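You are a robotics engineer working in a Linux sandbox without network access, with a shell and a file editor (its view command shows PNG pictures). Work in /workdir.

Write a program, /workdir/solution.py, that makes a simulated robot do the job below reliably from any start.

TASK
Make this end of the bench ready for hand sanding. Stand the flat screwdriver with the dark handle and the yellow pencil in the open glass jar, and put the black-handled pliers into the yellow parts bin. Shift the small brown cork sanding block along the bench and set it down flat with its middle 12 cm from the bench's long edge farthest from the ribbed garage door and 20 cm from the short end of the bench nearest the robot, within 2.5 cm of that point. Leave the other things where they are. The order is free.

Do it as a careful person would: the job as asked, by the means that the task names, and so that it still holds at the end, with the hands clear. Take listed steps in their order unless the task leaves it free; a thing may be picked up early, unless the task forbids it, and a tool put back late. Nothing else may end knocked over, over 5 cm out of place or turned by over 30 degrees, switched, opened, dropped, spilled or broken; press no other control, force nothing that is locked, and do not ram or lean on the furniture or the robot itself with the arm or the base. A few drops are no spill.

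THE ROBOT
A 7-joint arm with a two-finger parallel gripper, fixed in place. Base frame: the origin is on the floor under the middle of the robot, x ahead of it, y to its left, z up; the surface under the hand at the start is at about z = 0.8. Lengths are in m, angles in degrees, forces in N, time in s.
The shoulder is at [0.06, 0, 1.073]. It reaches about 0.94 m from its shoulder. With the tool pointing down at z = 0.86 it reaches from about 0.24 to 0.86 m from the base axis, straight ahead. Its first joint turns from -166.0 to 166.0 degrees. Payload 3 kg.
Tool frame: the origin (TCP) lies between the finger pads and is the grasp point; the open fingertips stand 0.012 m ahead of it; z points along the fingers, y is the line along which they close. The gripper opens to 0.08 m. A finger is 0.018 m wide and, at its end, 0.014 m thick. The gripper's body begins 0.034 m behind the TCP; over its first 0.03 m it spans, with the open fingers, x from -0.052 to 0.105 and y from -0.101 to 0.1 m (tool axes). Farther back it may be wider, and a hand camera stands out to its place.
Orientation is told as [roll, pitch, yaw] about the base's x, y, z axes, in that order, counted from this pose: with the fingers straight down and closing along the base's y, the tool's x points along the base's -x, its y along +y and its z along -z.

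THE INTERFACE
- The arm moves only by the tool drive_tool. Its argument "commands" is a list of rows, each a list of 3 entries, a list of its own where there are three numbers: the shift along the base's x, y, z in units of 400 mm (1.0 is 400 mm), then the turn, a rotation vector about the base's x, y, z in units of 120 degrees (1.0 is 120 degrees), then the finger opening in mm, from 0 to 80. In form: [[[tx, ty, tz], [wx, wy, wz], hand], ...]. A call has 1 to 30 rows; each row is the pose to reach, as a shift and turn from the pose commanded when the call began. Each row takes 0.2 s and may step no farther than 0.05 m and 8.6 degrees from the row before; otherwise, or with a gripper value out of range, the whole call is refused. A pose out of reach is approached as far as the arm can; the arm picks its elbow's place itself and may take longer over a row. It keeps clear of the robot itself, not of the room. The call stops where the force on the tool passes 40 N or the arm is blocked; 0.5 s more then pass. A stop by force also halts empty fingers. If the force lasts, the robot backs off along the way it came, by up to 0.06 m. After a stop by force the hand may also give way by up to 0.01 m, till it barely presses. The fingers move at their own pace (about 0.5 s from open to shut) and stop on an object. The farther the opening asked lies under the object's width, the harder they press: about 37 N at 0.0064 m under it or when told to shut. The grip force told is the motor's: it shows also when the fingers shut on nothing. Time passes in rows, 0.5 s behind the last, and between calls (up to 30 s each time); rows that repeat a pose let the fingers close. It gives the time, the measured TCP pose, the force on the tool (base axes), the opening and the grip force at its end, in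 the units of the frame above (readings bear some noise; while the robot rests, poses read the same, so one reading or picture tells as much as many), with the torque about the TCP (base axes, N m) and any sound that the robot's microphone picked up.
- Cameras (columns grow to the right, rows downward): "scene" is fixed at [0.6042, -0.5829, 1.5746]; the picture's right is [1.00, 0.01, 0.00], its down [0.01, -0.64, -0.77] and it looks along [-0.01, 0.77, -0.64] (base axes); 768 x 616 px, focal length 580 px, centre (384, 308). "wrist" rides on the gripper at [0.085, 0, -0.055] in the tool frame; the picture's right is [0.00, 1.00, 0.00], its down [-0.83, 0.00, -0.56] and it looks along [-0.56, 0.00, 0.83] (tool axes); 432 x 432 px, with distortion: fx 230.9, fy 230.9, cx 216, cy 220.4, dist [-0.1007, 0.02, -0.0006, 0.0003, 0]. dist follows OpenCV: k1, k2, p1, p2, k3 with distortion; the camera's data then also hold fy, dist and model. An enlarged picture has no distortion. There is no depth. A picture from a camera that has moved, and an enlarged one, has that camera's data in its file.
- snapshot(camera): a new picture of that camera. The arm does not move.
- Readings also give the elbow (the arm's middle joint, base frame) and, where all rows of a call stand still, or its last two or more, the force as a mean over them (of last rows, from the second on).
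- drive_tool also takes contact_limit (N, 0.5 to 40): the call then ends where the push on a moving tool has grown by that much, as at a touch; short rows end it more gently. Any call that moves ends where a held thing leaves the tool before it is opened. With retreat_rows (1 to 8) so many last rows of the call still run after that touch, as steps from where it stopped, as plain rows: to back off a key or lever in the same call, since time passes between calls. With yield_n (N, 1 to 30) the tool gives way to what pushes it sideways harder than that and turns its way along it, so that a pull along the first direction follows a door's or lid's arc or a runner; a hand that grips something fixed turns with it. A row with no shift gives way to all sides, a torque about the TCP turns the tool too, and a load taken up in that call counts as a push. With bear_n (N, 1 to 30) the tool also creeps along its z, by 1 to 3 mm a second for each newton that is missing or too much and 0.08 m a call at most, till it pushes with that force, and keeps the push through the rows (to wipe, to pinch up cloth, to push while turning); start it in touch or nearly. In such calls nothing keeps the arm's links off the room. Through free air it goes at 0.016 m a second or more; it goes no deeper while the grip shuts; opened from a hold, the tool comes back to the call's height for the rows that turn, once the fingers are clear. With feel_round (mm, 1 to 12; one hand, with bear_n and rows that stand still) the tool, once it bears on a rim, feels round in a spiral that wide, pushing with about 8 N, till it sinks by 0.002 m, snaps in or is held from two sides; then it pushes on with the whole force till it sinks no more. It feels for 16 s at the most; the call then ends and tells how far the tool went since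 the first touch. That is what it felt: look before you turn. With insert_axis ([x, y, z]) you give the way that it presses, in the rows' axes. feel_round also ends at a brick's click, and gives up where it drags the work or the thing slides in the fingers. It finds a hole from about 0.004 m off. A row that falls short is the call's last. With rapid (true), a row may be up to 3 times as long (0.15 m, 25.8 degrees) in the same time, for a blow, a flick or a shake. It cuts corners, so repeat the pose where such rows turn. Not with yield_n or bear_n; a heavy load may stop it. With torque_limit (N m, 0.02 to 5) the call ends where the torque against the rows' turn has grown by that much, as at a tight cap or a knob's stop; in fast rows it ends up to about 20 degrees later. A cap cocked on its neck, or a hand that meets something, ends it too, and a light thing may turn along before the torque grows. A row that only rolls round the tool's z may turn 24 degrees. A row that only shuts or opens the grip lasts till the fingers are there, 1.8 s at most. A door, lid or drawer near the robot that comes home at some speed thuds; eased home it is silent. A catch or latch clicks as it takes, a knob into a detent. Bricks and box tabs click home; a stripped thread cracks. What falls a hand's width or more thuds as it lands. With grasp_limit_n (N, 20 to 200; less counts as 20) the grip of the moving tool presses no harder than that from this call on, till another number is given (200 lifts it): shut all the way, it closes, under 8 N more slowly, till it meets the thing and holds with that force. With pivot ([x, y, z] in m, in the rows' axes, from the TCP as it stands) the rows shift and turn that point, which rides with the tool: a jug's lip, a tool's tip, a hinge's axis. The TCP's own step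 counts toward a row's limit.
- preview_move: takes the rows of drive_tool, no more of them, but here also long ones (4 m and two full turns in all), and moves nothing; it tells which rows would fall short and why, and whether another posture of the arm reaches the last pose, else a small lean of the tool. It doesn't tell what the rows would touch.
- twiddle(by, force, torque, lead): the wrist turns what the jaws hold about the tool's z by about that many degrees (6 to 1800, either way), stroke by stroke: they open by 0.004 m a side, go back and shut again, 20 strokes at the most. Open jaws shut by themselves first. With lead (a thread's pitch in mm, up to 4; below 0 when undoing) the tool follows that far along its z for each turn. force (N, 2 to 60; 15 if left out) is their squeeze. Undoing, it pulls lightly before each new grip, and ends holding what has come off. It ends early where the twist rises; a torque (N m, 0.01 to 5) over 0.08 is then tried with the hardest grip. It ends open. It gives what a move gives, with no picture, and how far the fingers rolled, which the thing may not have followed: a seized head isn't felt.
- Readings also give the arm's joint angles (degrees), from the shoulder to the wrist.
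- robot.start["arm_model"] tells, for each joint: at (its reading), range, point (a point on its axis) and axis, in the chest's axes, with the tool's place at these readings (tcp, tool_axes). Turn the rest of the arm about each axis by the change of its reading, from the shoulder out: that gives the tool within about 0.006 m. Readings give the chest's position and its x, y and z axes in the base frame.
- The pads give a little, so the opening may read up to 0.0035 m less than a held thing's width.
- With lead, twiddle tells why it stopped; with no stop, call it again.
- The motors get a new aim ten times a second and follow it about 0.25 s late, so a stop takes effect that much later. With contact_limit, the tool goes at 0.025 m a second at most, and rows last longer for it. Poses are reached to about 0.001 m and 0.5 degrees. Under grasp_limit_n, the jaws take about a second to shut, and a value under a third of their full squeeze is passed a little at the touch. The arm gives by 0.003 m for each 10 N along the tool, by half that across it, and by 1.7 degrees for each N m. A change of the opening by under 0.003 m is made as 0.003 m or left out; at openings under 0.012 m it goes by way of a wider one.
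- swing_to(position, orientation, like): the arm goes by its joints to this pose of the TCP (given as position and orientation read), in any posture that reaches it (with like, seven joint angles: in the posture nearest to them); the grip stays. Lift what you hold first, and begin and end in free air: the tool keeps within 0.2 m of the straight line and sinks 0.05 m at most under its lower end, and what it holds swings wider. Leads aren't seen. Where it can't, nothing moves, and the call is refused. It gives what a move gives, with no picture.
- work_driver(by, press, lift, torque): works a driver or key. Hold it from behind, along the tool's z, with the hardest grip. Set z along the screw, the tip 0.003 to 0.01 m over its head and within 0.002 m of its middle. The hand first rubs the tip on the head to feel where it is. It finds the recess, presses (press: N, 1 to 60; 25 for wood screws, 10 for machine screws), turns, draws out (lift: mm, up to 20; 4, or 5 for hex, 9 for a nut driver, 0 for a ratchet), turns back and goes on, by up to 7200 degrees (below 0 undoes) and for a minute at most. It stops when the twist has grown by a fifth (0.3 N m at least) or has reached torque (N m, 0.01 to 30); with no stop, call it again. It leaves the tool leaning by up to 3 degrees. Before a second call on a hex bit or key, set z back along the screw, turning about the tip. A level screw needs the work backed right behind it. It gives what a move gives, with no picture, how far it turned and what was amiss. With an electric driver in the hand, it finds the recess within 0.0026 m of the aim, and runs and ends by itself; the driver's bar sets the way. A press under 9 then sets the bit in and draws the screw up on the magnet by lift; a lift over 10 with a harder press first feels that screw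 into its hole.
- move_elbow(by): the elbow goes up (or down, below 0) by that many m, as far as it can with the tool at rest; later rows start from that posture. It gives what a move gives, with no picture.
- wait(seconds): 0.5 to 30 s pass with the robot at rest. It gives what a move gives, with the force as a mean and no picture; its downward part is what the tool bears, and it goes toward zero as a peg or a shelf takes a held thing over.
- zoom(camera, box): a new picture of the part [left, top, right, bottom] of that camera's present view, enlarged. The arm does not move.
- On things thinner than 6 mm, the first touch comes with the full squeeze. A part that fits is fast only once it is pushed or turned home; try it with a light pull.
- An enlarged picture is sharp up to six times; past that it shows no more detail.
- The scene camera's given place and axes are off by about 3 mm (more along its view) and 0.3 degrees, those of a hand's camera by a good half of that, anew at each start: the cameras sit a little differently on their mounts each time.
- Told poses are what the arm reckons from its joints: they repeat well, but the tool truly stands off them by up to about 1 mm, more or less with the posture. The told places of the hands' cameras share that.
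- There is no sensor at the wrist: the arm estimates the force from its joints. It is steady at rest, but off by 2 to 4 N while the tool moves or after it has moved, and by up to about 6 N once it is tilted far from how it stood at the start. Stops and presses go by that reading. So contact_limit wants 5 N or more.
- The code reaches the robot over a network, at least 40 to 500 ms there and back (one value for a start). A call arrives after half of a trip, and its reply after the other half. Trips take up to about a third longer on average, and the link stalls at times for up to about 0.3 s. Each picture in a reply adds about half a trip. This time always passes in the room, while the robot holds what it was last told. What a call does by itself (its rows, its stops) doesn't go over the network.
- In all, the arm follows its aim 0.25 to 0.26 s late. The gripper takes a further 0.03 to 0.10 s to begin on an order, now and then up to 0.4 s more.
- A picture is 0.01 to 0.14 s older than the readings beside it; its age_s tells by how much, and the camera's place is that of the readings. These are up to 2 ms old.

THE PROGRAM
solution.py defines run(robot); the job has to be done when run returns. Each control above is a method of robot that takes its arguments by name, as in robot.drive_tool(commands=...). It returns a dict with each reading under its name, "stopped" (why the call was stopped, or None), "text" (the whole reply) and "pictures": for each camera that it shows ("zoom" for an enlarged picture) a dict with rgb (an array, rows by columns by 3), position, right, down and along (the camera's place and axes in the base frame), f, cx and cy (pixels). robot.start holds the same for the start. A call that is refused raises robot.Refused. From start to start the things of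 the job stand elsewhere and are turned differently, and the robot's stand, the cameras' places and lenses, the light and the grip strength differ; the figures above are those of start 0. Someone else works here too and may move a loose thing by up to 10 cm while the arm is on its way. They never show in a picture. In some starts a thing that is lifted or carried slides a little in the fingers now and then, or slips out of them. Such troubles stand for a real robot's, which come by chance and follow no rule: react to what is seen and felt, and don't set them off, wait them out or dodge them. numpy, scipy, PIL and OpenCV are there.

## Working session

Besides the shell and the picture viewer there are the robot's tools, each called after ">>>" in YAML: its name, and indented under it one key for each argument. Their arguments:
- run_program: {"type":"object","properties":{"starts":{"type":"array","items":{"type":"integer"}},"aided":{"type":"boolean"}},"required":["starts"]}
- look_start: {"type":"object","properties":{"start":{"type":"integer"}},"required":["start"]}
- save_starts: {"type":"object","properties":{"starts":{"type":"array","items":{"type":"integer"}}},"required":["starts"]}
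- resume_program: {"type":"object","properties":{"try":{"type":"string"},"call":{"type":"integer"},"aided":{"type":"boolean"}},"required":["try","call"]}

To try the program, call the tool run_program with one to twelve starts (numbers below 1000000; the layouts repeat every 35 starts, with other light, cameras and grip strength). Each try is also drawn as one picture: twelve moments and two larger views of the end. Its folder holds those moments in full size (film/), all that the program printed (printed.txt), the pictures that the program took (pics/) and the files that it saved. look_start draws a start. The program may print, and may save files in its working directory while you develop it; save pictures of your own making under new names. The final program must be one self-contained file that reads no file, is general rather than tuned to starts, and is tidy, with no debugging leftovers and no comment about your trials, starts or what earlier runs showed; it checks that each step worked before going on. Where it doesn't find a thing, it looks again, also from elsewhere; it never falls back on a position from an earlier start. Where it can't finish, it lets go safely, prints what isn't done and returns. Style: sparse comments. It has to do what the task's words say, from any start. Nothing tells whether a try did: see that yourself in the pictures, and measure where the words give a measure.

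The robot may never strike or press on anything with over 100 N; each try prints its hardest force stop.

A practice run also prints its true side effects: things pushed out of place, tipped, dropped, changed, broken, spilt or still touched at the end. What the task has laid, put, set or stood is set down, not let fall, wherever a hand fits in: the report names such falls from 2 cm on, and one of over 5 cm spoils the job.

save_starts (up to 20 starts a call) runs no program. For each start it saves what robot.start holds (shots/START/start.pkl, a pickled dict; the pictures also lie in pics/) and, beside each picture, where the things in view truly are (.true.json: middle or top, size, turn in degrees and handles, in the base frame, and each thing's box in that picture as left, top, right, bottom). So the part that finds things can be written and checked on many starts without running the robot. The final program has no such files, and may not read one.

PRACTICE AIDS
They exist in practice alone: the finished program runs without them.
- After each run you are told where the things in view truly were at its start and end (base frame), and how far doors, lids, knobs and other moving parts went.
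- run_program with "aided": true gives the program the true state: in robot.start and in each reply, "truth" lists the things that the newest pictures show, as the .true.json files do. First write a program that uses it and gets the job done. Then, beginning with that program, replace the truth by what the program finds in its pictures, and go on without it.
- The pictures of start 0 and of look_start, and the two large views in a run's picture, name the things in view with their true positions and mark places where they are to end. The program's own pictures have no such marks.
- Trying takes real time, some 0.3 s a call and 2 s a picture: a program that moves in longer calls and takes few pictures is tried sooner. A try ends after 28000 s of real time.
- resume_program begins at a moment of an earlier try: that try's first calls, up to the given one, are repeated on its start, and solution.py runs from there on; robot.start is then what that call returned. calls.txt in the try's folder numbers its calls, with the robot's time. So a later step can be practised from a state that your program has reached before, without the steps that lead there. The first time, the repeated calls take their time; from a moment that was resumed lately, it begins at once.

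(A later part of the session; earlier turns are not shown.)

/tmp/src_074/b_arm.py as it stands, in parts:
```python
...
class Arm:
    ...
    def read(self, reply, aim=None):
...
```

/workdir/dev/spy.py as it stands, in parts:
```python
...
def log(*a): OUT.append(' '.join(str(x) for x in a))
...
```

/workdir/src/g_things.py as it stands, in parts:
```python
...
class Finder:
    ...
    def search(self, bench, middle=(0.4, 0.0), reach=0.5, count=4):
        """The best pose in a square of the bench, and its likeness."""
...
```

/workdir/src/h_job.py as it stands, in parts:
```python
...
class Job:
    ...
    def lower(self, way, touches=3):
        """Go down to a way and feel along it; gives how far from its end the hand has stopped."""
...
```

>>> run_program:
  starts: [235,236,237,238,239,240,241,242,243,244,245,246]

```text
start 235: the program ran to its end; ended at 424 s after 200 calls; force stops 0; side effects: none; picture: runs/076_start235/film.png
truly, at the start (base frame, m): flat screwdriver middle [0.279, 0.376, 0.813], turned -78.0 degrees; brush jar middle [0.396, 0.774, 0.879], turned -134.0 degrees; pencil middle [0.339, 0.494, 0.804], turned -32.0 degrees; pliers middle [0.334, 0.179, 0.808], turned 38.0 degrees; parts bin middle [0.67, 0.664, 0.862], turned -36.0 degrees; sanding block middle [0.161, 0.584, 0.815], turned -45.0 degrees; sheet sander switch middle [0.561, 0.331, 0.969], slid to 0.0 (shut 0.0, open 0.01); sheet sander middle [0.562, 0.322, 0.883], turned 97.0 degrees
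truly, at the end (base frame, m): flat screwdriver middle [0.391, 0.788, 0.91], turned -74.0 degrees; brush jar middle [0.397, 0.774, 0.879], turned -134.0 degrees; pencil middle [0.412, 0.774, 0.874], turned -75.0 degrees; pliers middle [0.665, 0.666, 0.812], turned -157.0 degrees; parts bin middle [0.67, 0.664, 0.862], turned -36.0 degrees; sanding block middle [0.353, 0.242, 0.815], turned -45.0 degrees; sheet sander switch middle [0.561, 0.331, 0.969], slid to 0.0 (shut 0.0, open 0.01); rear paper clamp middle [0.546, 0.259, 0.819], turned to -0.0 degrees (shut 0.0, open 70.0); sheet sander middle [0.562, 0.322, 0.883], turned 97.0 degrees; front paper clamp middle [0.524, 0.439, 0.819], turned to -0.0 degrees (shut 0.0, open 70.0)
truly, parts that move: sheet sander switch slides from 0 (shut) to 10 (open) mm: 0 at the start, 0 to 0 on the way, 0 at the end; rear paper clamp turns from 0 (shut) to 70 (open) degrees: -0 at the start, -0 to -0 on the way, -0 at the end; front paper clamp turns from 0 (shut) to 70 (open) degrees: -0 at the start, -0 to -0 on the way, -0 at the end
pliers: the pliers slipped out of the fingers

start 236: the program ran to its end; ended at 488 s after 203 calls; force stops 0; side effects: none; picture: runs/076_start236/film.png
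truly, at the start (base frame, m): flat screwdriver middle [0.164, 0.569, 0.813], turned -123.0 degrees; brush jar middle [0.371, 0.764, 0.879], turned -33.0 degrees; pencil middle [0.289, 0.609, 0.804], turned -77.0 degrees; pliers middle [0.146, 0.343, 0.808], turned 90.0 degrees; parts bin middle [0.737, 0.528, 0.862], turned -121.0 degrees; sanding block middle [0.191, 0.778, 0.815], turned -90.0 degrees; sheet sander switch middle [0.331, 0.337, 0.969], slid to 0.0 (shut 0.0, open 0.01); sheet sander middle [0.325, 0.33, 0.883], turned 52.0 degrees; rear paper clamp middle [0.27, 0.297, 0.819], turned to -0.0 degrees (shut 0.0, open 70.0)
truly, at the end (base frame, m): flat screwdriver middle [0.369, 0.763, 0.904], turned -84.0 degrees; brush jar middle [0.371, 0.764, 0.879], turned -33.0 degrees; pencil middle [0.375, 0.773, 0.873], turned -21.0 degrees; pliers middle [0.745, 0.545, 0.812], turned 168.0 degrees; parts bin middle [0.73, 0.53, 0.862], turned -121.0 degrees; sanding block middle [0.12, 0.423, 0.815], turned 75.0 degrees; sheet sander switch middle [0.331, 0.337, 0.969], slid to 0.0 (shut 0.0, open 0.01); rear paper clamp middle [0.27, 0.297, 0.819], turned to -0.0 degrees (shut 0.0, open 70.0); sheet sander middle [0.325, 0.33, 0.883], turned 52.0 degrees; front paper clamp middle [0.381, 0.44, 0.819], turned to -0.0 degrees (shut 0.0, open 70.0)
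truly, parts that move: sheet sander switch slides from 0 (shut) to 10 (open) mm: 0 at the start, 0 to 0 on the way, 0 at the end; rear paper clamp turns from 0 (shut) to 70 (open) degrees: -0 at the start, -0 to -0 on the way, -0 at the end; front paper clamp turns from 0 (shut) to 70 (open) degrees: -0 at the start, -0 to -0 on the way, -0 at the end

start 237: the program ran to its end; ended at 351 s after 177 calls; force stops 0; side effects: none; picture: runs/076_start237/film.png
truly, at the start (base frame, m): flat screwdriver middle [0.264, 0.569, 0.813], turned -123.0 degrees; brush jar middle [0.415, 0.79, 0.879], turned -156.0 degrees; pencil middle [0.389, 0.609, 0.804], turned -77.0 degrees; pliers middle [0.17, 0.293, 0.808], turned 23.0 degrees; parts bin middle [0.801, 0.5, 0.862], turned 113.0 degrees; sanding block middle [0.164, 0.762, 0.815], turned -90.0 degrees; sheet sander switch middle [0.431, 0.337, 0.969], slid to 0.0 (shut 0.0, open 0.01); sheet sander middle [0.425, 0.33, 0.883], turned 52.0 degrees; rear paper clamp middle [0.37, 0.297, 0.819], turned to -0.0 degrees (shut 0.0, open 70.0)
truly, at the end (base frame, m): flat screwdriver middle [0.414, 0.788, 0.904], turned -68.0 degrees; brush jar middle [0.415, 0.79, 0.879], turned -156.0 degrees; pencil middle [0.414, 0.805, 0.875], turned 21.0 degrees; parts bin middle [0.8, 0.5, 0.862], turned 113.0 degrees; sanding block middle [0.219, 0.423, 0.815], turned -90.0 degrees; sheet sander switch middle [0.431, 0.337, 0.969], slid to 0.0 (shut 0.0, open 0.01); rear paper clamp middle [0.37, 0.297, 0.819], turned to -0.0 degrees (shut 0.0, open 70.0); sheet sander middle [0.425, 0.33, 0.883], turned 52.0 degrees; front paper clamp middle [0.481, 0.44, 0.819], turned to -0.0 degrees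 (shut 0.0, open 70.0)
truly, parts that move: sheet sander switch slides from 0 (shut) to 10 (open) mm: 0 at the start, 0 to 0 on the way, 0 at the end; rear paper clamp turns from 0 (shut) to 70 (open) degrees: -0 at the start, -0 to -0 on the way, -0 at the end; front paper clamp turns from 0 (shut) to 70 (open) degrees: -0 at the start, -0 to -0 on the way, -0 at the end

start 238: the program ran to its end; ended at 335 s after 191 calls; force stops 0; side effects: none; picture: runs/076_start238/film.png
truly, at the start (base frame, m): flat screwdriver middle [0.138, 0.447, 0.813], turned -78.0 degrees; brush jar middle [0.307, 0.844, 0.879], turned -40.0 degrees; pencil middle [0.198, 0.564, 0.804], turned -32.0 degrees; pliers middle [0.26, 0.197, 0.808], turned -79.0 degrees; parts bin middle [0.559, 0.712, 0.862], turned -161.0 degrees; sanding block middle [0.011, 0.399, 0.815], turned -45.0 degrees; sheet sander switch middle [0.42, 0.402, 0.969], slid to 0.0 (shut 0.0, open 0.01); sheet sander middle [0.421, 0.393, 0.883], turned 97.0 degrees; front paper clamp middle [0.383, 0.51, 0.819], turned to -0.0 degrees (shut 0.0, open 70.0); rear paper clamp middle [0.405, 0.33, 0.819], turned to -0.0 degrees (shut 0.0, open 70.0)
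truly, at the end (base frame, m): flat screwdriver middle [0.304, 0.844, 0.904], turned 122.0 degrees; brush jar middle [0.307, 0.844, 0.879], turned -40.0 degrees; pencil middle [0.31, 0.857, 0.874], turned -2.0 degrees; pliers middle [0.547, 0.73, 0.812], turned -99.0 degrees; parts bin middle [0.56, 0.712, 0.862], turned -161.0 degrees; sanding block middle [0.211, 0.31, 0.815], turned -45.0 degrees; sheet sander switch middle [0.42, 0.402, 0.969], slid to 0.0 (shut 0.0, open 0.01); rear paper clamp middle [0.405, 0.33, 0.819], turned to -0.0 degrees (shut 0.0, open 70.0); sheet sander middle [0.421, 0.393, 0.883], turned 97.0 degrees; front paper clamp middle [0.383, 0.51, 0.819], turned to -0.0 degrees (shut 0.0, open 70.0)
truly, parts that move: sheet sander switch slides from 0 (shut) to 10 (open) mm: 0 at the start, 0 to 0 on the way, 0 at the end; front paper clamp turns from 0 (shut) to 70 (open) degrees: -0 at the start, -0 to -0 on the way, -0 at the end; rear paper clamp turns from 0 (shut) to 70 (open) degrees: -0 at the start, -0 to -0 on the way, -0 at the end
screwdriver: the screwdriver slid in the fingers, which calls for a fresh grip

start 239: the program ran to its end; ended at 483 s after 205 calls; force stops 0; side effects: none; picture: runs/076_start239/film.png
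truly, at the start (base frame, m): flat screwdriver middle [0.518, 0.428, 0.813], turned -168.0 degrees; brush jar middle [0.769, 0.451, 0.879], turned -101.0 degrees; pencil middle [0.635, 0.368, 0.804], turned -122.0 degrees; pliers middle [0.216, 0.327, 0.808], turned 42.0 degrees; parts bin middle [0.8, 0.036, 0.862], turned -59.0 degrees; sanding block middle [0.58, 0.639, 0.815], turned -135.0 degrees; bench top top [1.315, 0.863, 0.8], turned -135.0 degrees; sheet sander switch middle [0.473, 0.146, 0.969], slid to 0.0 (shut 0.0, open 0.01)
truly, at the end (base frame, m): flat screwdriver middle [0.769, 0.45, 0.904], turned -88.0 degrees; brush jar middle [0.769, 0.451, 0.879], turned -101.0 degrees; pencil middle [0.787, 0.455, 0.876], turned -89.0 degrees; parts bin middle [0.8, 0.035, 0.862], turned -59.0 degrees; sanding block middle [0.385, 0.354, 0.815], turned 45.0 degrees; sheet sander switch middle [0.473, 0.146, 0.969], slid to 0.0 (shut 0.0, open 0.01); rear paper clamp middle [0.401, 0.161, 0.819], turned to -0.0 degrees (shut 0.0, open 70.0); sheet sander middle [0.464, 0.145, 0.883], turned 7.0 degrees; front paper clamp middle [0.58, 0.183, 0.819], turned to -0.0 degrees (shut 0.0, open 70.0)
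truly, parts that move: sheet sander switch slides from 0 (shut) to 10 (open) mm: 0 at the start, 0 to 0 on the way, 0 at the end; front paper clamp turns from 0 (shut) to 70 (open) degrees: -0 at the start, -0 to -0 on the way, -0 at the end; rear paper clamp turns from 0 (shut) to 70 (open) degrees: -0 at the start, -0 to -0 on the way, -0 at the end

start 240: the program ran to its end; ended at 595 s after 232 calls; force stops 0; side effects: none; picture: runs/076_start240/film.png
truly, at the start (base frame, m): flat screwdriver middle [0.569, 0.236, 0.813], turned 147.0 degrees; brush jar middle [0.743, -0.174, 0.879], turned -123.0 degrees; pencil middle [0.609, 0.111, 0.804], turned -167.0 degrees; pliers middle [0.325, 0.365, 0.808], turned -21.0 degrees; parts bin middle [0.382, -0.219, 0.862], turned -6.0 degrees; sanding block middle [0.592, 0.369, 0.815], turned -180.0 degrees; bench top top [1.44, -0.02, 0.8], turned -180.0 degrees; sheet sander switch middle [0.337, 0.069, 0.969], slid to 0.0 (shut 0.0, open 0.01); sheet sander middle [0.33, 0.075, 0.883], turned -38.0 degrees; rear paper clamp middle [0.297, 0.13, 0.819], turned to -0.0 degrees (shut 0.0, open 70.0)
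truly, at the end (base frame, m): flat screwdriver middle [0.744, -0.173, 0.904], turned 66.0 degrees; brush jar middle [0.743, -0.174, 0.879], turned -123.0 degrees; pencil middle [0.737, -0.167, 0.872], turned 30.0 degrees; pliers middle [0.389, -0.221, 0.812], turned 87.0 degrees; parts bin middle [0.383, -0.215, 0.862], turned -6.0 degrees; sanding block middle [0.421, 0.28, 0.815], turned 0.0 degrees; rear paper clamp middle [0.297, 0.13, 0.819], turned to -0.0 degrees (shut 0.0, open 70.0); sheet sander middle [0.33, 0.075, 0.883], turned -38.0 degrees; front paper clamp middle [0.44, 0.019, 0.819], turned to -0.0 degrees (shut 0.0, open 70.0)
truly, parts that move: sheet sander switch slides from 0 (shut) to 10 (open) mm: 0 at the start, 0 to 0 on the way, 0 at the end; rear paper clamp turns from 0 (shut) to 70 (open) degrees: -0 at the start, -0 to -0 on the way, -0 at the end; front paper clamp turns from 0 (shut) to 70 (open) degrees: -0 at the start, -0 to -0 on the way, -0 at the end
pliers: the pliers slipped out of the fingers
pliers: the pliers slipped out of the fingers
pliers: the pliers slipped out of the fingers

start 241: the program ran to its end; ended at 348 s after 181 calls; force stops 0; side effects: none; picture: runs/076_start241/film.png
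truly, at the start (base frame, m): flat screwdriver middle [0.114, 0.619, 0.813], turned -123.0 degrees; brush jar middle [0.384, 0.802, 0.879], turned 41.0 degrees; pencil middle [0.239, 0.659, 0.804], turned -77.0 degrees; pliers middle [0.062, 0.381, 0.808], turned -105.0 degrees; parts bin middle [0.667, 0.503, 0.862], turned -20.0 degrees; sanding block middle [0.232, 0.821, 0.815], turned -90.0 degrees
truly, at the end (base frame, m): flat screwdriver middle [0.383, 0.801, 0.904], turned -166.0 degrees; brush jar middle [0.384, 0.802, 0.879], turned 41.0 degrees; pencil middle [0.387, 0.819, 0.876], turned -25.0 degrees; pliers middle [0.659, 0.502, 0.812], turned -108.0 degrees; parts bin middle [0.667, 0.503, 0.862], turned -20.0 degrees; sanding block middle [0.069, 0.472, 0.815], turned 90.0 degrees; sheet sander switch middle [0.281, 0.387, 0.969], slid to 0.0 (shut 0.0, open 0.01); sheet sander middle [0.275, 0.38, 0.883], turned 52.0 degrees; rear paper clamp middle [0.22, 0.347, 0.819], turned to -0.0 degrees (shut 0.0, open 70.0); front paper clamp middle [0.331, 0.49, 0.819], turned to -0.0 degrees (shut 0.0, open 70.0)
truly, parts that move: sheet sander switch slides from 0 (shut) to 10 (open) mm: 0 at the start, 0 to 0 on the way, 0 at the end; front paper clamp turns from 0 (shut) to 70 (open) degrees: -0 at the start, -0 to -0 on the way, -0 at the end; rear paper clamp turns from 0 (shut) to 70 (open) degrees: -0 at the start, -0 to -0 on the way, -0 at the end

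start 242: the program ran to its end; ended at 328 s after 167 calls; force stops 0; side effects: none; picture: runs/076_start242/film.png
truly, at the start (base frame, m): flat screwdriver middle [0.414, 0.019, 0.813], turned -123.0 degrees; brush jar middle [0.746, 0.193, 0.879], turned 107.0 degrees; pencil middle [0.539, 0.059, 0.804], turned -77.0 degrees; pliers middle [0.287, -0.218, 0.808], turned -70.0 degrees; parts bin middle [0.904, -0.041, 0.862], turned -167.0 degrees; sanding block middle [0.393, 0.192, 0.815], turned -90.0 degrees; bench top top [0.67, 0.89, 0.8], turned -90.0 degrees; sheet sander switch middle [0.581, -0.213, 0.969], slid to 0.0 (shut 0.0, open 0.01); sheet sander middle [0.575, -0.22, 0.883], turned 52.0 degrees
truly, at the end (base frame, m): flat screwdriver middle [0.747, 0.192, 0.903], turned -76.0 degrees; brush jar middle [0.746, 0.193, 0.879], turned 107.0 degrees; pencil middle [0.748, 0.202, 0.871], turned 49.0 degrees; pliers middle [0.906, -0.025, 0.812], turned 134.0 degrees; parts bin middle [0.903, -0.04, 0.862], turned -167.0 degrees; sanding block middle [0.369, -0.129, 0.815], turned 91.0 degrees; bench top top [0.67, 0.89, 0.8], turned -90.0 degrees; sheet sander switch middle [0.581, -0.213, 0.969], slid to 0.0 (shut 0.0, open 0.01); rear paper clamp middle [0.52, -0.253, 0.819], turned to -0.0 degrees (shut 0.0, open 70.0); sheet sander middle [0.575, -0.22, 0.883], turned 52.0 degrees; front paper clamp middle [0.631, -0.11, 0.819], turned to -0.0 degrees (shut 0.0, open 70.0)
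truly, parts that move: sheet sander switch slides from 0 (shut) to 10 (open) mm: 0 at the start, 0 to 0 on the way, 0 at the end; rear paper clamp turns from 0 (shut) to 70 (open) degrees: -0 at the start, -0 to -0 on the way, -0 at the end; front paper clamp turns from 0 (shut) to 70 (open) degrees: -0 at the start, -0 to -0 on the way, -0 at the end

start 243: the program ran to its end; ended at 331 s after 143 calls; force stops 0; side effects: none; picture: runs/076_start243/film.png
truly, at the start (base frame, m): flat screwdriver middle [0.114, 0.619, 0.813], turned -123.0 degrees; brush jar middle [0.459, 0.831, 0.879], turned 51.0 degrees; pencil middle [0.239, 0.659, 0.804], turned -77.0 degrees; pliers middle [0.049, 0.333, 0.808], turned -63.0 degrees; parts bin middle [0.681, 0.508, 0.862], turned -58.0 degrees; sanding block middle [0.115, 0.836, 0.815], turned -90.0 degrees; sheet sander switch middle [0.281, 0.387, 0.969], slid to 0.0 (shut 0.0, open 0.01)
truly, at the end (base frame, m): flat screwdriver middle [0.446, 0.823, 0.91], turned 23.0 degrees; brush jar middle [0.459, 0.831, 0.879], turned 51.0 degrees; pencil middle [0.47, 0.846, 0.876], turned -29.0 degrees; pliers middle [0.665, 0.49, 0.812], turned 33.0 degrees; parts bin middle [0.682, 0.508, 0.862], turned -58.0 degrees; sanding block middle [0.069, 0.47, 0.815], turned 75.0 degrees; sheet sander switch middle [0.281, 0.387, 0.969], slid to 0.0 (shut 0.0, open 0.01); rear paper clamp middle [0.22, 0.347, 0.819], turned to -0.0 degrees (shut 0.0, open 70.0); sheet sander middle [0.275, 0.38, 0.883], turned 52.0 degrees; front paper clamp middle [0.331, 0.49, 0.819], turned to -0.0 degrees (shut 0.0, open 70.0)
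truly, parts that move: sheet sander switch slides from 0 (shut) to 10 (open) mm: 0 at the start, 0 to 0 on the way, 0 at the end; front paper clamp turns from 0 (shut) to 70 (open) degrees: -0 at the start, -0 to -0 on the way, -0 at the end; rear paper clamp turns from 0 (shut) to 70 (open) degrees: -0 at the start, -0 to -0 on the way, -0 at the end

start 244: the program ran to its end; ended at 459 s after 234 calls; force stops 0; side effects: none; picture: runs/076_start244/film.png
truly, at the start (base frame, m): flat screwdriver middle [0.414, 0.019, 0.813], turned -123.0 degrees; brush jar middle [0.665, 0.238, 0.879], turned -180.0 degrees; pencil middle [0.539, 0.059, 0.804], turned -77.0 degrees; pliers middle [0.303, -0.22, 0.808], turned 44.0 degrees; parts bin middle [0.899, -0.041, 0.862], turned 8.0 degrees; sanding block middle [0.569, 0.209, 0.815], turned -90.0 degrees; sheet sander switch middle [0.581, -0.213, 0.969], slid to 0.0 (shut 0.0, open 0.01)
truly, at the end (base frame, m): flat screwdriver middle [0.663, 0.238, 0.904], turned 125.0 degrees; brush jar middle [0.665, 0.238, 0.879], turned -180.0 degrees; pencil middle [0.659, 0.234, 0.868], turned -155.0 degrees; pliers middle [0.901, -0.024, 0.812], turned 135.0 degrees; parts bin middle [0.899, -0.041, 0.862], turned 8.0 degrees; sanding block middle [0.371, -0.131, 0.815], turned -90.0 degrees; sheet sander switch middle [0.581, -0.213, 0.969], slid to 0.0 (shut 0.0, open 0.01); rear paper clamp middle [0.52, -0.253, 0.819], turned to -0.0 degrees (shut 0.0, open 70.0); sheet sander middle [0.575, -0.22, 0.883], turned 52.0 degrees; front paper clamp middle [0.631, -0.11, 0.819], turned to -0.0 degrees (shut 0.0, open 70.0)
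truly, parts that move: sheet sander switch slides from 0 (shut) to 10 (open) mm: 0 at the start, 0 to 0 on the way, 0 at the end; front paper clamp turns from 0 (shut) to 70 (open) degrees: -0 at the start, -0 to -0 on the way, -0 at the end; rear paper clamp turns from 0 (shut) to 70 (open) degrees: -0 at the start, -0 to -0 on the way, -0 at the end
pencil: the pencil slipped out of the fingers

start 245: the program ran to its end; ended at 532 s after 240 calls; force stops 0; side effects: none; picture: runs/076_start245/film.png
truly, at the start (base frame, m): flat screwdriver middle [0.527, 0.058, 0.813], turned -78.0 degrees; brush jar middle [0.701, 0.351, 0.879], turned 168.0 degrees; pencil middle [0.587, 0.175, 0.804], turned -32.0 degrees; pliers middle [0.721, -0.15, 0.808], turned 140.0 degrees; parts bin middle [0.892, 0.305, 0.862], turned -51.0 degrees; sanding block middle [0.402, 0.214, 0.815], turned -45.0 degrees; bench top top [0.092, 0.856, 0.8], turned -45.0 degrees
truly, at the end (base frame, m): flat screwdriver middle [0.7, 0.352, 0.903], turned 108.0 degrees; brush jar middle [0.701, 0.351, 0.879], turned 168.0 degrees; pencil middle [0.709, 0.354, 0.872], turned -47.0 degrees; pliers middle [0.892, 0.31, 0.812], turned -172.0 degrees; parts bin middle [0.892, 0.305, 0.862], turned -51.0 degrees; sanding block middle [0.601, -0.077, 0.815], turned -45.0 degrees; bench top top [0.092, 0.856, 0.8], turned -45.0 degrees; sheet sander switch middle [0.809, 0.013, 0.969], slid to 0.0 (shut 0.0, open 0.01); rear paper clamp middle [0.794, -0.059, 0.819], turned to -0.0 degrees (shut 0.0, open 70.0); sheet sander middle [0.81, 0.004, 0.883], turned 97.0 degrees; front paper clamp middle [0.772, 0.121, 0.819], turned to -0.0 degrees (shut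 0.0, open 70.0)
truly, parts that move: front paper clamp turns from 0 (shut) to 70 (open) degrees: -0 at the start, -0 to -0 on the way, -0 at the end; sheet sander switch slides from 0 (shut) to 10 (open) mm: 0 at the start, 0 to 0 on the way, 0 at the end; rear paper clamp turns from 0 (shut) to 70 (open) degrees: -0 at the start, -0 to -0 on the way, -0 at the end
pliers: could not get the fingers round the pliers

start 246: the program ran to its end; ended at 1235 s after 539 calls; force stops 0; side effects: bench pliers was dropped, not set down; pliers was let fall 19 cm into its place; picture: runs/076_start246/film.png
truly, at the start (base frame, m): flat screwdriver middle [0.431, 0.464, 0.813], turned -33.0 degrees; brush jar middle [0.292, 0.645, 0.879], turned 103.0 degrees; pencil middle [0.391, 0.589, 0.804], turned 13.0 degrees; pliers middle [0.693, 0.365, 0.808], turned 159.0 degrees; parts bin middle [0.382, 0.846, 0.862], turned -83.0 degrees; sanding block middle [0.256, 0.486, 0.815], turned 0.0 degrees; bench top top [-0.44, 0.72, 0.8], turned 0.0 degrees
truly, at the end (base frame, m): flat screwdriver middle [0.293, 0.644, 0.903], turned -16.0 degrees; brush jar middle [0.292, 0.645, 0.879], turned 103.0 degrees; pencil middle [0.286, 0.64, 0.871], turned -166.0 degrees; pliers middle [0.338, 0.686, 0.817], turned -76.0 degrees; parts bin middle [0.38, 0.864, 0.862], turned -88.0 degrees; sanding block middle [0.578, 0.421, 0.815], turned -180.0 degrees; bench top top [-0.44, 0.72, 0.8], turned 0.0 degrees; long mitred rail middle [0.085, 0.613, 0.819], turned 88.0 degrees
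truly, parts that move: sheet sander switch slides from 0 (shut) to 10 (open) mm: 0 at the start, 0 to 0 on the way, 0 at the end; rear paper clamp turns from 0 (shut) to 70 (open) degrees: -0 at the start, -0 to -0 on the way, -0 at the end; front paper clamp turns from 0 (shut) to 70 (open) degrees: -0 at the start, -0 to -0 on the way, -0 at the end
pliers: the pliers slipped out of the fingers
pliers: the pliers slid in the fingers, which calls for a fresh grip
pliers: the pliers slid in the fingers, which calls for a fresh grip
pliers: the pliers slipped out of the fingers
pliers: the pliers slipped out of the fingers
pliers: found no way into the bin with this hold
pliers: found no way into the bin with this hold
pliers: the pliers slipped out of the fingers
pliers: cannot see the pliers in the bin
pliers: found no way to bring the pliers into the bin
Not done: the pliers.
```

```bash
cd /workdir/dev; python sum.py 076_start246 076_start245; cat lg.py
```

```text
076_start246 SURVEY T:pen L (g0 l8) T:pen P (g0 l0) C 0.77 T:pli L (g0 l8) T:pli 
    ##117  op 0.0  stopped in row 8: the held thing left the tool; the commanded pose is now the measured one 
    
    !!118 PRINT pliers: the pliers slipped out of the fingers
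    ASIDE SURVEY T:pli {149 [-54 -0 41] 150 -> [32 -3 59] 65} 
    !!149 PRINT pliers: the pliers slid in the fingers, which calls for a fresh grip
    ASIDE L 
    ##164  op 0.0144  stopped in row 9: the held thing left the tool; the commanded pose is now the measured one 
    SURVEY T:pli {194 [11 -0 6] -180 -> [ 8 -0 4] -174} L (g0 l8) T:pli {223 [-54  0 41] 150 -> [41 -3 55] 61} 
    !!223 PRINT pliers: the pliers slid in the fingers, which calls for a fresh grip
    ASIDE L 
    ##240  op 0.0  stopped in row 9: the held thing left the tool; the commanded pose is now the measured one 
    SURVEY T:scr P (g0 l7) C 0. 0.55 T:pli 
    ##304  op 0.0  stopped in row 10: the held thing left the tool; the commanded pose is now the measured on 
    
    !!305 PRINT pliers: the pliers slipped out of the fingers
    ASIDE SURVEY T:pli {338 [55 -0 41] 30 -> [-39  1 59] 124} P 
    ##343  op 0.0  stopped in row 28: the held thing left the tool; the commanded pose is now the measured on 
    
    !!344 PRINT pliers: the pliers slipped out of the fingers
    ASIDE SURVEY T:pli {373 [45 0 52] 42 -> [10 -0 71] 76} P 
    !!373 PRINT pliers: found no way into the bin with this hold
    ASIDE L (g0 l9) SURVEY T:pli {417 [45 0 52] 42 -> [14 -1 70] 74} P 
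    !!417 PRINT pliers: found no way into the bin with this hold
    ASIDE L (g0 l9) SURVEY T:pli P 
    ##461  op 0.0  stopped in row 13: the held thing left the tool; the commanded pose is now the measured on 
    
    !!462 PRINT pliers: the pliers slipped out of the fingers
    ASIDE SURVEY T:blo L (g0 l8) C 0.00 0.00 0.00 
    !!510 PRINT pliers: cannot see the pliers in the bin
    ASIDE SURVEY T:pli 
    !!523 PRINT pliers: found no way to bring the pliers into the bin
    ASIDE SURVEY 
    !!535 PRINT Not done: the pliers.
     cpu 281 MB 356
076_start245 SURVEY T:pen L (g0 l8) T:pen P (g0 l1) C 0.75 T:pli L (g0 l8) T:pli 
    !!131 PRINT pliers: could not get the fingers round the pliers
    ASIDE SURVEY T:pli P (g0 l2) C 4.27 T:scr P (g0 l1) C 0.48 T:blo L (g0 l8)  cpu 86 MB 259
import sys,re,glob
d=glob.glob(f'/workdir/runs/{sys.argv[1]}_start{sys.argv[2]}')[0]; a,b=int(sys.argv[3]),int(sys.argv[4]); n=0
for l in open(d+'/log.txt').read().split('\n'):
    m=re.match(r'(\d+) ',l)
    if m: n=int(m[1])
    if a<=n<=b:
        if len(sys.argv)<6: l=re.sub(r' q \[.*?\]','',l)
        print(re.sub(r' +',' ',l.replace('stopped in row','STOP').replace('the force on the tool changed by as much as was asked; the commanded','touch').replace(' drive',''))[:200])
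```

View /workdir/runs/076_start246/film.png

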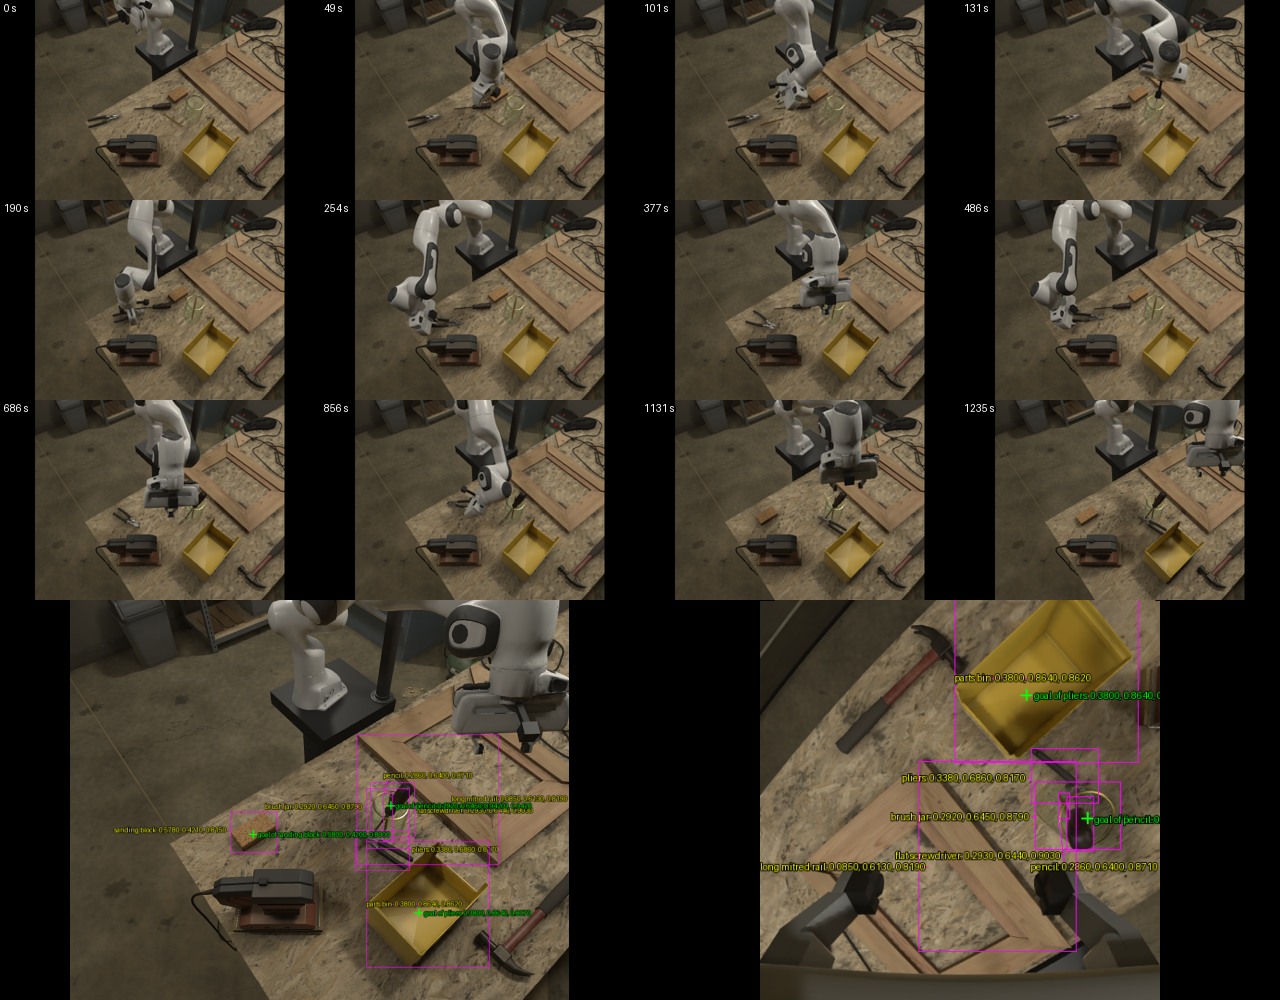

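```bash
cd /workdir/dev; python lg.py 076 246 76 165 | grep -v "see " | cut -c1-170; echo ...; python lg.py 076 246 325 374 | grep -v "see "| cut -c1-170;  echo ...; python lg.py 076 246 450 463 | grep -v "see "| cut -c1-170
```

```text
77 170.2 [0.678, 0.361, 0.873] F 1.2 op 0.0763 
80 173.9 [0.678, 0.36, 0.825] F 0.6 op 0.0763 
81 178.9 [0.678, 0.361, 0.812] F 1.4 op 0.0763 STOP 22: touch po 
82 179.7 [0.678, 0.361, 0.812] F 1.2 op 0.0763 
85 182.0 [0.678, 0.361, 0.812] F 0.9 op 0.0475 
86 183.3 [0.678, 0.361, 0.828] F -1.9 op 0.0475 
87 189.8 [0.557, 0.431, 0.828] F -1.9 op 0.0475 
88 191.1 [0.557, 0.431, 0.847] F -3.6 op 0.0475 
89 193.7 [0.556, 0.431, 1.042] F -3.7 op 0.0475 
 hold pliers [-11. 0. 5.] 0 -> [-11. 0. 5.] 0
== lay cpu 35
92 196.2 [0.6, 0.443, 1.043] F -2.5 op 0.0472 
 hold pliers [-11. 0. 5.] 0 -> [-11. 0. 5.] 0
95 207.4 [0.6, 0.444, 0.832] F -1.7 op 0.0472 
96 210.9 [0.6, 0.444, 0.812] F -1.7 op 0.0472 STOP 14: touch po 
97 212.3 [0.6, 0.444, 0.812] F -0.8 op 0.0472 
 put pliers: cost 0 left 0.008
98 214.0 [0.6, 0.444, 0.812] F 0.2 op 0.0763 
99 215.3 [0.6, 0.444, 0.832] F -1.2 op 0.0763 
100 217.5 [0.599, 0.444, 0.992] F -0.1 op 0.0763 
== take pliers cpu 38
103 226.6 [0.654, 0.398, 1.006] F -0.8 op 0.0763 
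104 227.8 [0.66, 0.392, 0.995] F -1.2 op 0.0763 
107 235.0 [0.66, 0.392, 0.876] F -1.6 op 0.0763 
110 240.0 [0.66, 0.392, 0.828] F 0.4 op 0.0763 
111 245.0 [0.66, 0.392, 0.815] F 1.0 op 0.0763 STOP 22: touch po 
112 245.8 [0.66, 0.392, 0.816] F 0.0 op 0.0763 
115 249.1 [0.66, 0.392, 0.816] F -0.2 op 0.0544 
116 250.4 [0.66, 0.392, 0.831] F -3.6 op 0.0544 
117 252.5 [0.651, 0.423, 0.831] F -0.7 op 0.0 STOP 8: the held thing left the tool; the commanded pose is now the measured one 
118 253.9 [0.651, 0.423, 0.831] F -0.3 op 0.0 
PRINT pliers: the pliers slipped out of the fingers
== put_aside cpu 44
119 255.2 [0.651, 0.423, 0.849] F -1.3 op 0.0 
120 257.4 [0.652, 0.423, 0.995] F -1.0 op 0.0 
== survey cpu 44
121 260.4 [0.583, 0.503, 1.206] F -0.1 op 0.0 
124 264.3 [0.472, 0.722, 1.139] F 0.6 op 0.0 
127 270.0 [0.341, 0.556, 1.145] F -0.2 op 0.0 
130 274.4 [0.345, 0.719, 1.181] F -0.4 op 0.0 
== take pliers cpu 61
133 299.7 [0.604, 0.463, 1.032] F -0.5 op 0.0756 
134 301.6 [0.657, 0.411, 0.995] F -1.8 op 0.0756 
137 308.0 [0.658, 0.41, 0.876] F -1.0 op 0.0756 
140 312.7 [0.657, 0.41, 0.828] F -0.2 op 0.0756 
141 317.8 [0.657, 0.41, 0.815] F 1.2 op 0.0752 STOP 22: touch po 
142 318.6 [0.657, 0.41, 0.816] F 0.1 op 0.0756 
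145 322.0 [0.657, 0.41, 0.816] F -0.2 op 0.0544 
146 323.3 [0.658, 0.41, 0.83] F -3.3 op 0.0544 
147 324.9 [0.653, 0.43, 0.831] F -3.3 op 0.0544 
148 326.2 [0.652, 0.43, 0.85] F -3.5 op 0.0544 
149 329.4 [0.639, 0.42, 1.097] F -4.0 op 0.0511 
 hold pliers [-54. -0. 41.] 150 -> [32. -3. 59.] 65
PRINT pliers: the pliers slid in the fingers, which calls for a fresh grip
== put_aside cpu 66
== lay cpu 66
152 331.7 [0.634, 0.416, 1.115] F -3.2 op 0.0511 
153 332.6 [0.629, 0.413, 1.133] F -4.6 op 0.0511 
154 334.5 [0.531, 0.514, 1.134] F -3.9 op 0.0511 
 hold pliers [32. -3. 59.] 65 -> [32. -3. 59.] 65
157 342.8 [0.531, 0.514, 0.969] F -2.2 op 0.0511 
158 348.2 [0.564, 0.488, 0.964] F 1.4 op 0.0508 STOP 24: touch po 
159 349.6 [0.564, 0.488, 0.964] F 3.0 op 0.0508 
160 353.0 [0.58, 0.474, 0.96] F -1.1 op 0.0508 STOP 14: touch po 
161 354.4 [0.58, 0.474, 0.96] F -2.7 op 0.0508 
162 356.7 [0.588, 0.468, 0.956] F -1.7 op 0.0504 STOP 8: touch pos 
163 358.2 [0.588, 0.468, 0.957] F -3.4 op 0.0504 
164 360.4 [0.598, 0.459, 0.945] F -0.5 op 0.0144 STOP 9: the held thing left the tool; the commanded pose is now the measured one 
165 361.8 [0.598, 0.459, 0.946] F -0.8 op 0.0 
...
326 732.6 [0.603, 0.364, 0.876] F -0.7 op 0.0756 
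329 736.3 [0.603, 0.364, 0.828] F -0.7 op 0.0756 
330 741.4 [0.604, 0.364, 0.815] F 0.2 op 0.0756 STOP 22: touch po 
331 742.2 [0.603, 0.365, 0.816] F -0.6 op 0.0756 
334 744.5 [0.603, 0.365, 0.815] F -0.6 op 0.0544 
335 745.8 [0.602, 0.364, 0.831] F -4.3 op 0.0544 
336 749.0 [0.587, 0.422, 0.831] F -3.2 op 0.0544 
337 750.3 [0.587, 0.422, 0.849] F -4.3 op 0.0544 
338 753.6 [0.588, 0.422, 1.097] F -3.6 op 0.0511 
 hold pliers [55. -0. 41.] 30 -> [-39. 1. 59.] 124
== put_in cpu 145
341 757.3 [0.587, 0.423, 1.117] F -5.5 op 0.0511 
342 758.1 [0.587, 0.422, 1.137] F -6.0 op 0.0511 
343 764.4 [0.506, 0.547, 1.137] F -1.7 op 0.0 STOP 28: the held thing left the tool; the commanded pose is now the measured on 
344 765.9 [0.506, 0.547, 1.137] F -1.6 op 0.0 
PRINT pliers: the pliers slipped out of the fingers
== put_aside cpu 146
== survey cpu 146
345 772.7 [0.496, 0.532, 1.187] F -2.1 op 0.0 
346 776.0 [0.491, 0.525, 1.204] F 0.6 op 0.0 
349 779.6 [0.401, 0.756, 1.151] F -0.7 op 0.0 
352 783.3 [0.238, 0.588, 1.145] F 0.2 op 0.0 
355 787.7 [0.27, 0.752, 1.18] F -2.1 op 0.0 
== take pliers cpu 161
358 808.9 [0.44, 0.391, 0.995] F -0.9 op 0.0756 
361 815.1 [0.44, 0.391, 0.876] F -0.2 op 0.0756 
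364 818.7 [0.44, 0.392, 0.828] F 0.6 op 0.0756 
365 823.2 [0.44, 0.392, 0.815] F 0.4 op 0.0756 STOP 19: touch po 
366 824.0 [0.44, 0.392, 0.816] F -0.7 op 0.0756 
369 826.5 [0.44, 0.392, 0.816] F -0.6 op 0.0544 
370 827.8 [0.44, 0.392, 0.831] F -4.1 op 0.0544 
371 832.7 [0.465, 0.488, 0.83] F -3.6 op 0.0544 
372 834.0 [0.466, 0.488, 0.85] F -3.8 op 0.0544 
373 837.2 [0.465, 0.488, 1.097] F -3.5 op 0.0544 
 hold pliers [45. 0. 52.] 42 -> [10. -0. 71.] 76
== put_in cpu 163
PRINT pliers: found no way into the bin with this hold
== put_aside cpu 163
== lay cpu 163
...
451 1011.9 [0.446, 0.477, 0.828] F -0.3 op 0.076 
452 1016.4 [0.446, 0.477, 0.815] F 0.5 op 0.0763 STOP 19: touch po 
453 1017.2 [0.447, 0.477, 0.816] F -1.4 op 0.076 
456 1019.8 [0.446, 0.477, 0.816] F -1.0 op 0.0544 
457 1021.0 [0.446, 0.476, 0.835] F -2.6 op 0.0544 
458 1024.5 [0.446, 0.477, 1.098] F -3.2 op 0.0504 
 hold pliers [46. 0. 52.] 42 -> [46. 0. 52.] 42
== put_in cpu 192
461 1029.0 [0.376, 0.649, 1.154] F 0.1 op 0.0 STOP 13: the held thing left the tool; the commanded pose is now the measured on 
462 1030.5 [0.376, 0.649, 1.154] F -0.1 op 0.0 
PRINT pliers: the pliers slipped out of the fingers
== put_aside cpu 192
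== survey cpu 192
463 1035.0 [0.303, 0.744, 1.132] F -1.3 op 0.0 
```

```bash
cd /workdir; sed -n '/^class Arm/,$p' src/b_arm.py; grep -n -A14 "^PLIERS\b\|^PLIERS =" src/c_shapes.py | head -50
```

```text
class Arm:
    def __init__(self, robot):
        self.robot = robot
        self.kinematics = Kinematics(robot.start)
        self.grip = 0.08
        self.read(robot.start)

    def read(self, reply, aim=None):
        orientation = Rotation.from_euler("xyz", reply["orientation"], degrees=True).as_matrix()
        self.pose = frame(orientation @ TOOL_DOWN, reply["position"])
        self.joints = np.radians(reply["joint angles"])
        self.opening = reply["opening"]
        self.aim = self.pose
        if aim is not None and not reply["stopped"] and self.is_at(aim):
            self.aim = aim
        return reply["stopped"]

    def is_at(self, pose):
        distance, angle = apart(self.pose, pose)
        return distance < 0.005 and angle < 0.035

    def rows(self, poses):
        return [[((p[:3, 3] - self.aim[:3, 3]) / 0.4).tolist(), (np.degrees(rotvec(self.aim, p)) / 120).tolist(),
                 float(np.clip(self.grip * 1000, 0, 80))] for p in poses]

    def follow(self, poses, step=0.035, **options):
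        """Drive through the poses; gives the reason if the arm stopped early."""
        path, last = [], self.aim
        for pose in poses:
            distance, angle = apart(last, pose)
            count = int(max(distance / step, angle / np.radians(7))) + 1
            path += [blend(last, pose, (k + 1) / count) for k in range(count)]
            last = pose
        while path:
            part = path[:30]
            part = part[:next((k for k, p in enumerate(part) if apart(self.aim, p)[1] > 2.9), 30)]
            path = path[len(part):]
            stopped = self.read(self.robot.drive_tool(commands=self.rows(part), **options), part[-1])
            if stopped:
                return stopped
            if not self.is_at(part[-1]):
                self.read(self.robot.wait(seconds=0.5), part[-1])
                if not self.is_at(part[-1]):
                    return FELL_SHORT
        return None

    def set_grip(self, opening):
        self.grip = opening
        self.follow([self.aim] * 4)

    def open_on_the_way(self, poses, opening):
        """Drive through a few close poses, opening the fingers half way."""
        rows = self.rows(poses[:len(poses) // 2])
        self.grip = opening
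        self.read(self.robot.drive_tool(commands=rows + self.rows(poses[len(poses) // 2:])))

    def lift_elbow(self, joints):
        """Bring the elbow back up if it has sunk well under where it is in the given posture."""
        planned, now = self.kinematics.forward(np.array([joints, self.joints]))[1][:, 3, 2]
        if now < planned - 0.04:
            self.read(self.robot.move_elbow(by=float(planned - now)), self.aim)

    def swing(self, pose, joints):
        angles = Rotation.from_matrix(pose[:3, :3] @ TOOL_DOWN).as_euler("xyz", degrees=True)
        try:
            reply = self.robot.swing_to(position=pose[:3, 3].tolist(), orientation=angles.tolist(),
                                        like=np.degrees(joints).tolist())
        except self.robot.Refused as refusal:
            return str(refusal)
        return self.read(reply, pose) or (None if self.is_at(pose) else FELL_SHORT)

    def is_wound_up(self):
        """Whether the hand is high and the elbow far back and to one side, where the robot's own body may trap it."""
        return self.pose[2, 3] > BENCH_Z + 0.3 and self.joints[1] < -0.6 and abs(self.joints[2]) > 0.6

    def unwind(self, pose):
        """Swing to a pose in the usual posture; if there is no way, first open the elbow, then stand the arm up."""
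        goal = self.kinematics.solve(pose[None])[0][0]
        for elbow, lean in ((50, 1), (25, 0)):
            if self.swing(pose, goal) is None:
                return
            q = self.joints * [1, lean, 1, 1, 1, 1, 1]
            q[3] = np.radians(elbow)
            self.swing(self.kinematics.forward(q[None])[0][0], q)
        self.swing(pose, goal)
65:PLIERS = Tool("pliers", [
66-    [(-0.0865, 0.0205 * k, 0.0058), (-0.04, 0.0208 * k, 0.0062), (-0.01, 0.0185 * k, 0.0066),
67-     (0.013, 0.0145 * k, 0.0068), (0.016, 0.0135 * k, 0.004), (0.036, 0.007 * k, 0.005),
68-     (0.069, 0.0062 * k, 0.0062), (0.0865, 0.0035 * k, 0.0035)] for k in (-1, 1)], 0.0075)
69-PLIERS_HINGE = 0.045
70-SPREADS = np.radians(span(0, 28, 4))
71-
72-# Boxes (x_low, x_high, y_low, y_high, height) in the thing's own frame.
73-BLOCK_BOXES = [(-BLOCK_LENGTH / 2, BLOCK_LENGTH / 2, -BLOCK_WIDTH / 2, BLOCK_WIDTH / 2, BLOCK_HEIGHT)]
74-SANDER_BOXES = [(-0.065, 0.122, -0.055, 0.055, 0.05), (-0.02, 0.12, -0.04, 0.04, 0.177),
75-                (-0.115, 0, -0.022, 0.022, 0.165), (-0.085, 0.138, -0.058, 0.058, 0.026),
76-                (-0.18, -0.11, -0.012, 0.012, 0.13)]
77-BIN_BOXES = [(-0.1175, 0.1175, -0.075, -0.068, BIN_HEIGHT), (-0.1175, 0.1175, 0.068, 0.075, BIN_HEIGHT),
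78-             (-0.1175, -0.105, -0.075, 0.075, BIN_HEIGHT), (0.11, 0.1175, -0.075, 0.075, BIN_HEIGHT),
79-             (-0.1175, 0.1175, -0.075, 0.075, BIN_FLOOR)]
```

```bash
cd /workdir/dev; cat > slipstat.py <<'E'
import glob,re,collections
rows=[]
for d in sorted(glob.glob('/workdir/runs/0[1-9]*_start*')):
    try: T=open(d+'/log.txt').read()
    except: continue
    r=int(d.split('/')[-1][:3]); s=int(d.split('start')[1])
    if r<17 or '== DROP' in T or not T.startswith('== survey'): continue
    seq=[]
    for seg in re.split(r'(?m)^== take ',T)[1:]:
        name=seg.split()[0]
        seg=re.split(r'(?m)^== (?:confirm|survey)',seg)[0]
        ops=[float(x) for x in re.findall(r' op ([\d.]+)',seg)]
        H=re.findall(r'hold \w+ \[(.*?)\] (-?\d+) -> \[(.*?)\] (-?\d+)',seg)
        slip='left the tool' in seg or 'slipped' in seg
        sag=any(abs((int(a)-int(b)+180)%360-180)>12 for _,a,_,b in H)
        if name=='pliers':
            held=[o for o in ops[3:] if .018<o<.062]
            if not held: continue
            kind='E' if held[0]>.053 else 'M'
        else:
            if not H and not slip: continue
            kind=name[0].lower()
        seq.append(kind+('!' if slip else '~' if sag else ''))
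    rows.append((s,r,seq))
C=collections.Counter(x for _,_,q in rows for x in q); print(sorted(C.items()))
for s,r,q in sorted(rows):
    if any(len(x)>1 for x in q): print(s,r,' '.join(q),end=' | ')
E
python slipstat.py
```

```text
[('E', 88), ('E!', 18), ('E~', 12), ('M', 38), ('M!', 10), ('M~', 6), ('b', 93), ('b!', 6), ('p', 138), ('p!', 6), ('s', 98), ('s!', 11)]
100 17 p E~ s b | 101 17 p p E s! s b | 102 17 p M~ E s b | 103 17 p E~ s b | 103 26 p E! E~ s b | 105 27 p p! p M E s b | 108 26 p p M E s! s b | 111 27 p p M! M! s s! s! M E s! s b | 113 23 p E~ s b | 113 26 p E~ s b | 121 28 p p E~ E s b! b! b | 121 29 p p E~ E s! b | 124 28 p E! E s b | 126 28 p E s! s! s b! b | 127 28 p p E! E s b | 134 32 p p M! s M E! E b | 134 46 s M~ E b | 135 32 p E! s b | 146 34 p p M! M! s s M! b | 146 35 M~ E s! s b | 146 45 M~ E s s b | 150 37 s! s b | 150 40 s! s M E b | 151 34 p p E~ s b | 153 34 p p! p E! E s b | 154 34 p p! p! E s p b! b | 159 38 s b! b | 159 41 s M~ E b | 169 34 p p M E~ s b | 174 34 p p E! E! s E E b | 179 54 p p E! M~ M E~ s b | 190 65 p M E s b! b | 219 72 p p M M! E E s E | 219 73 p p! p p M! M! M E s b | 235 76 p M! M E s b | 240 76 p E! E! E! E s b | 244 76 p p! p E s b | 246 76 p p M E! E! M E! s E! E! E~ E~ E! b | 
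```

```bash
cd /workdir/dev; cat > slipstat2.py <<'E'
import glob,re,collections,numpy as np
rows=[]
for d in sorted(glob.glob('/workdir/runs/0[1-9]*_start*')):
    try: T=open(d+'/log.txt').read()
    except: continue
    r=int(d.split('/')[-1][:3]); s=int(d.split('start')[1])
    if r<17 or not T.startswith('== survey') or '== DROP' in T: continue
    seq=[]
    for seg in re.split(r'(?m)^== take ',T)[1:]:
        if not seg.startswith('pliers'): continue
        seg=re.split(r'(?m)^== (?:confirm|survey)',seg)[0]
        pose=None; st=None; slip=sag=False; t0=None
        for l in seg.split('\n'):
            m=re.match(r'\s+see pliers \[(.*?)\] (-?\d+)',l)
            if m and st is None: pose=np.array(m[1].split(),float),np.radians(float(m[2]))
            m=re.match(r'(\d+) drive ([\d.]+) \[(.*?)\].* op ([\d.]+)',l)
            if m:
                p=np.array(eval(m[3])); op=float(m[4])
                if st is None and pose and p[2]<.83 and .01<op<.062:
                    st=(p-pose[0])[:2]@[np.cos(pose[1]),np.sin(pose[1])]; w=op; t0=float(m[2])
                elif st is not None and op<.003 and not slip: slip=f'!z{p[2]:.2f}t{float(m[2])-t0:.0f}'
            m=re.search(r'hold \w+ \[(.*?)\] (-?\d+) -> \[(.*?)\] (-?\d+)',l)
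            if m and abs((int(m[2])-int(m[4])+180)%360-180)>12: sag=abs((int(m[2])-int(m[4])+180)%360-180)
        if st is not None: seq.append((round(st*1000),w,slip or '',f'~{sag}' if sag else ''))
    rows.append((s,r,seq))
for lo,hi in((-100,-52),(-52,-28),(-28,0),(0,30),(30,90)):
    X=[x for _,_,q in rows for x in q if lo<=x[0]<hi]; print(lo,hi,len(X),'slip',sum(bool(x[2]) for x in X),'sag only',sum(bool(x[3]) and not x[2] for x in X))
for s,r,q in sorted(rows):
    if any(x[2] or x[3] for x in q): print(s,r,'  '.join(f'{x[0]}/{x[1]*1000:.0f}{x[3]}{x[2]}' for x in q))
E
python slipstat2.py
```

```text
-100 -52 120 slip 18 sag only 12
-52 -28 0 slip 0 sag only 0
-28 0 25 slip 2 sag only 1
0 30 15 slip 4 sag only 0
30 90 19 slip 4 sag only 5
100 17 -68/54~15
102 17 -15/53~39  -67/54
103 17 -74/54~51
103 26 -73/54!z0.98t3  -72/54~56
111 27 52/24!z1.08t4  52/24!z0.96t3  51/23  -65/54
113 23 -70/54~51
113 26 -69/54~36
121 28 -70/56~77  -72/54
121 29 -70/56~76  -66/54
124 28 -70/54!z0.83t2  -70/54
127 28 -68/54!z0.84t2  -70/54
134 32 -14/52!z1.05t8  -17/53  -69/54!z0.90t3  -68/54
134 46 53/24~14  -69/54
135 32 -70/54!z0.93t4
146 34 52/24!z0.85t4  52/24!z0.88t3  -16/52!z1.03t4
146 35 49/24~18  -66/54
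146 45 51/24~55  -68/54
151 34 -69/54~21
153 34 -67/55!z1.10t13  -66/54
159 41 52/24~15  -68/54
169 34 -16/52  -71/54~37
174 34 -66/55!z0.99t11  -67/55!z0.99t8  -14/53  -65/55
179 54 -68/54!z1.09t11  50/24~68  15/48  -55/54~20
219 72 10/48  8/47!z0.90t2  -68/54  -68/55  -70/54
219 73 11/48!z0.83t3  11/48!z0.83t1  11/48  -69/54
235 76 12/48!z0.83t4  10/48  -67/54
240 76 -68/54!z0.83t5  -68/54!z0.83t4  -67/54!z0.83t2  -68/54
246 76 11/48  -59/54!z0.83t3  -67/54~85!z0.95t40  12/48  -67/54~89!z0.95t43  -69/54!z0.83t4  -66/54~94!z1.14t20  -71/54~34  -67/54~32  -68/54!z1.15t9
```

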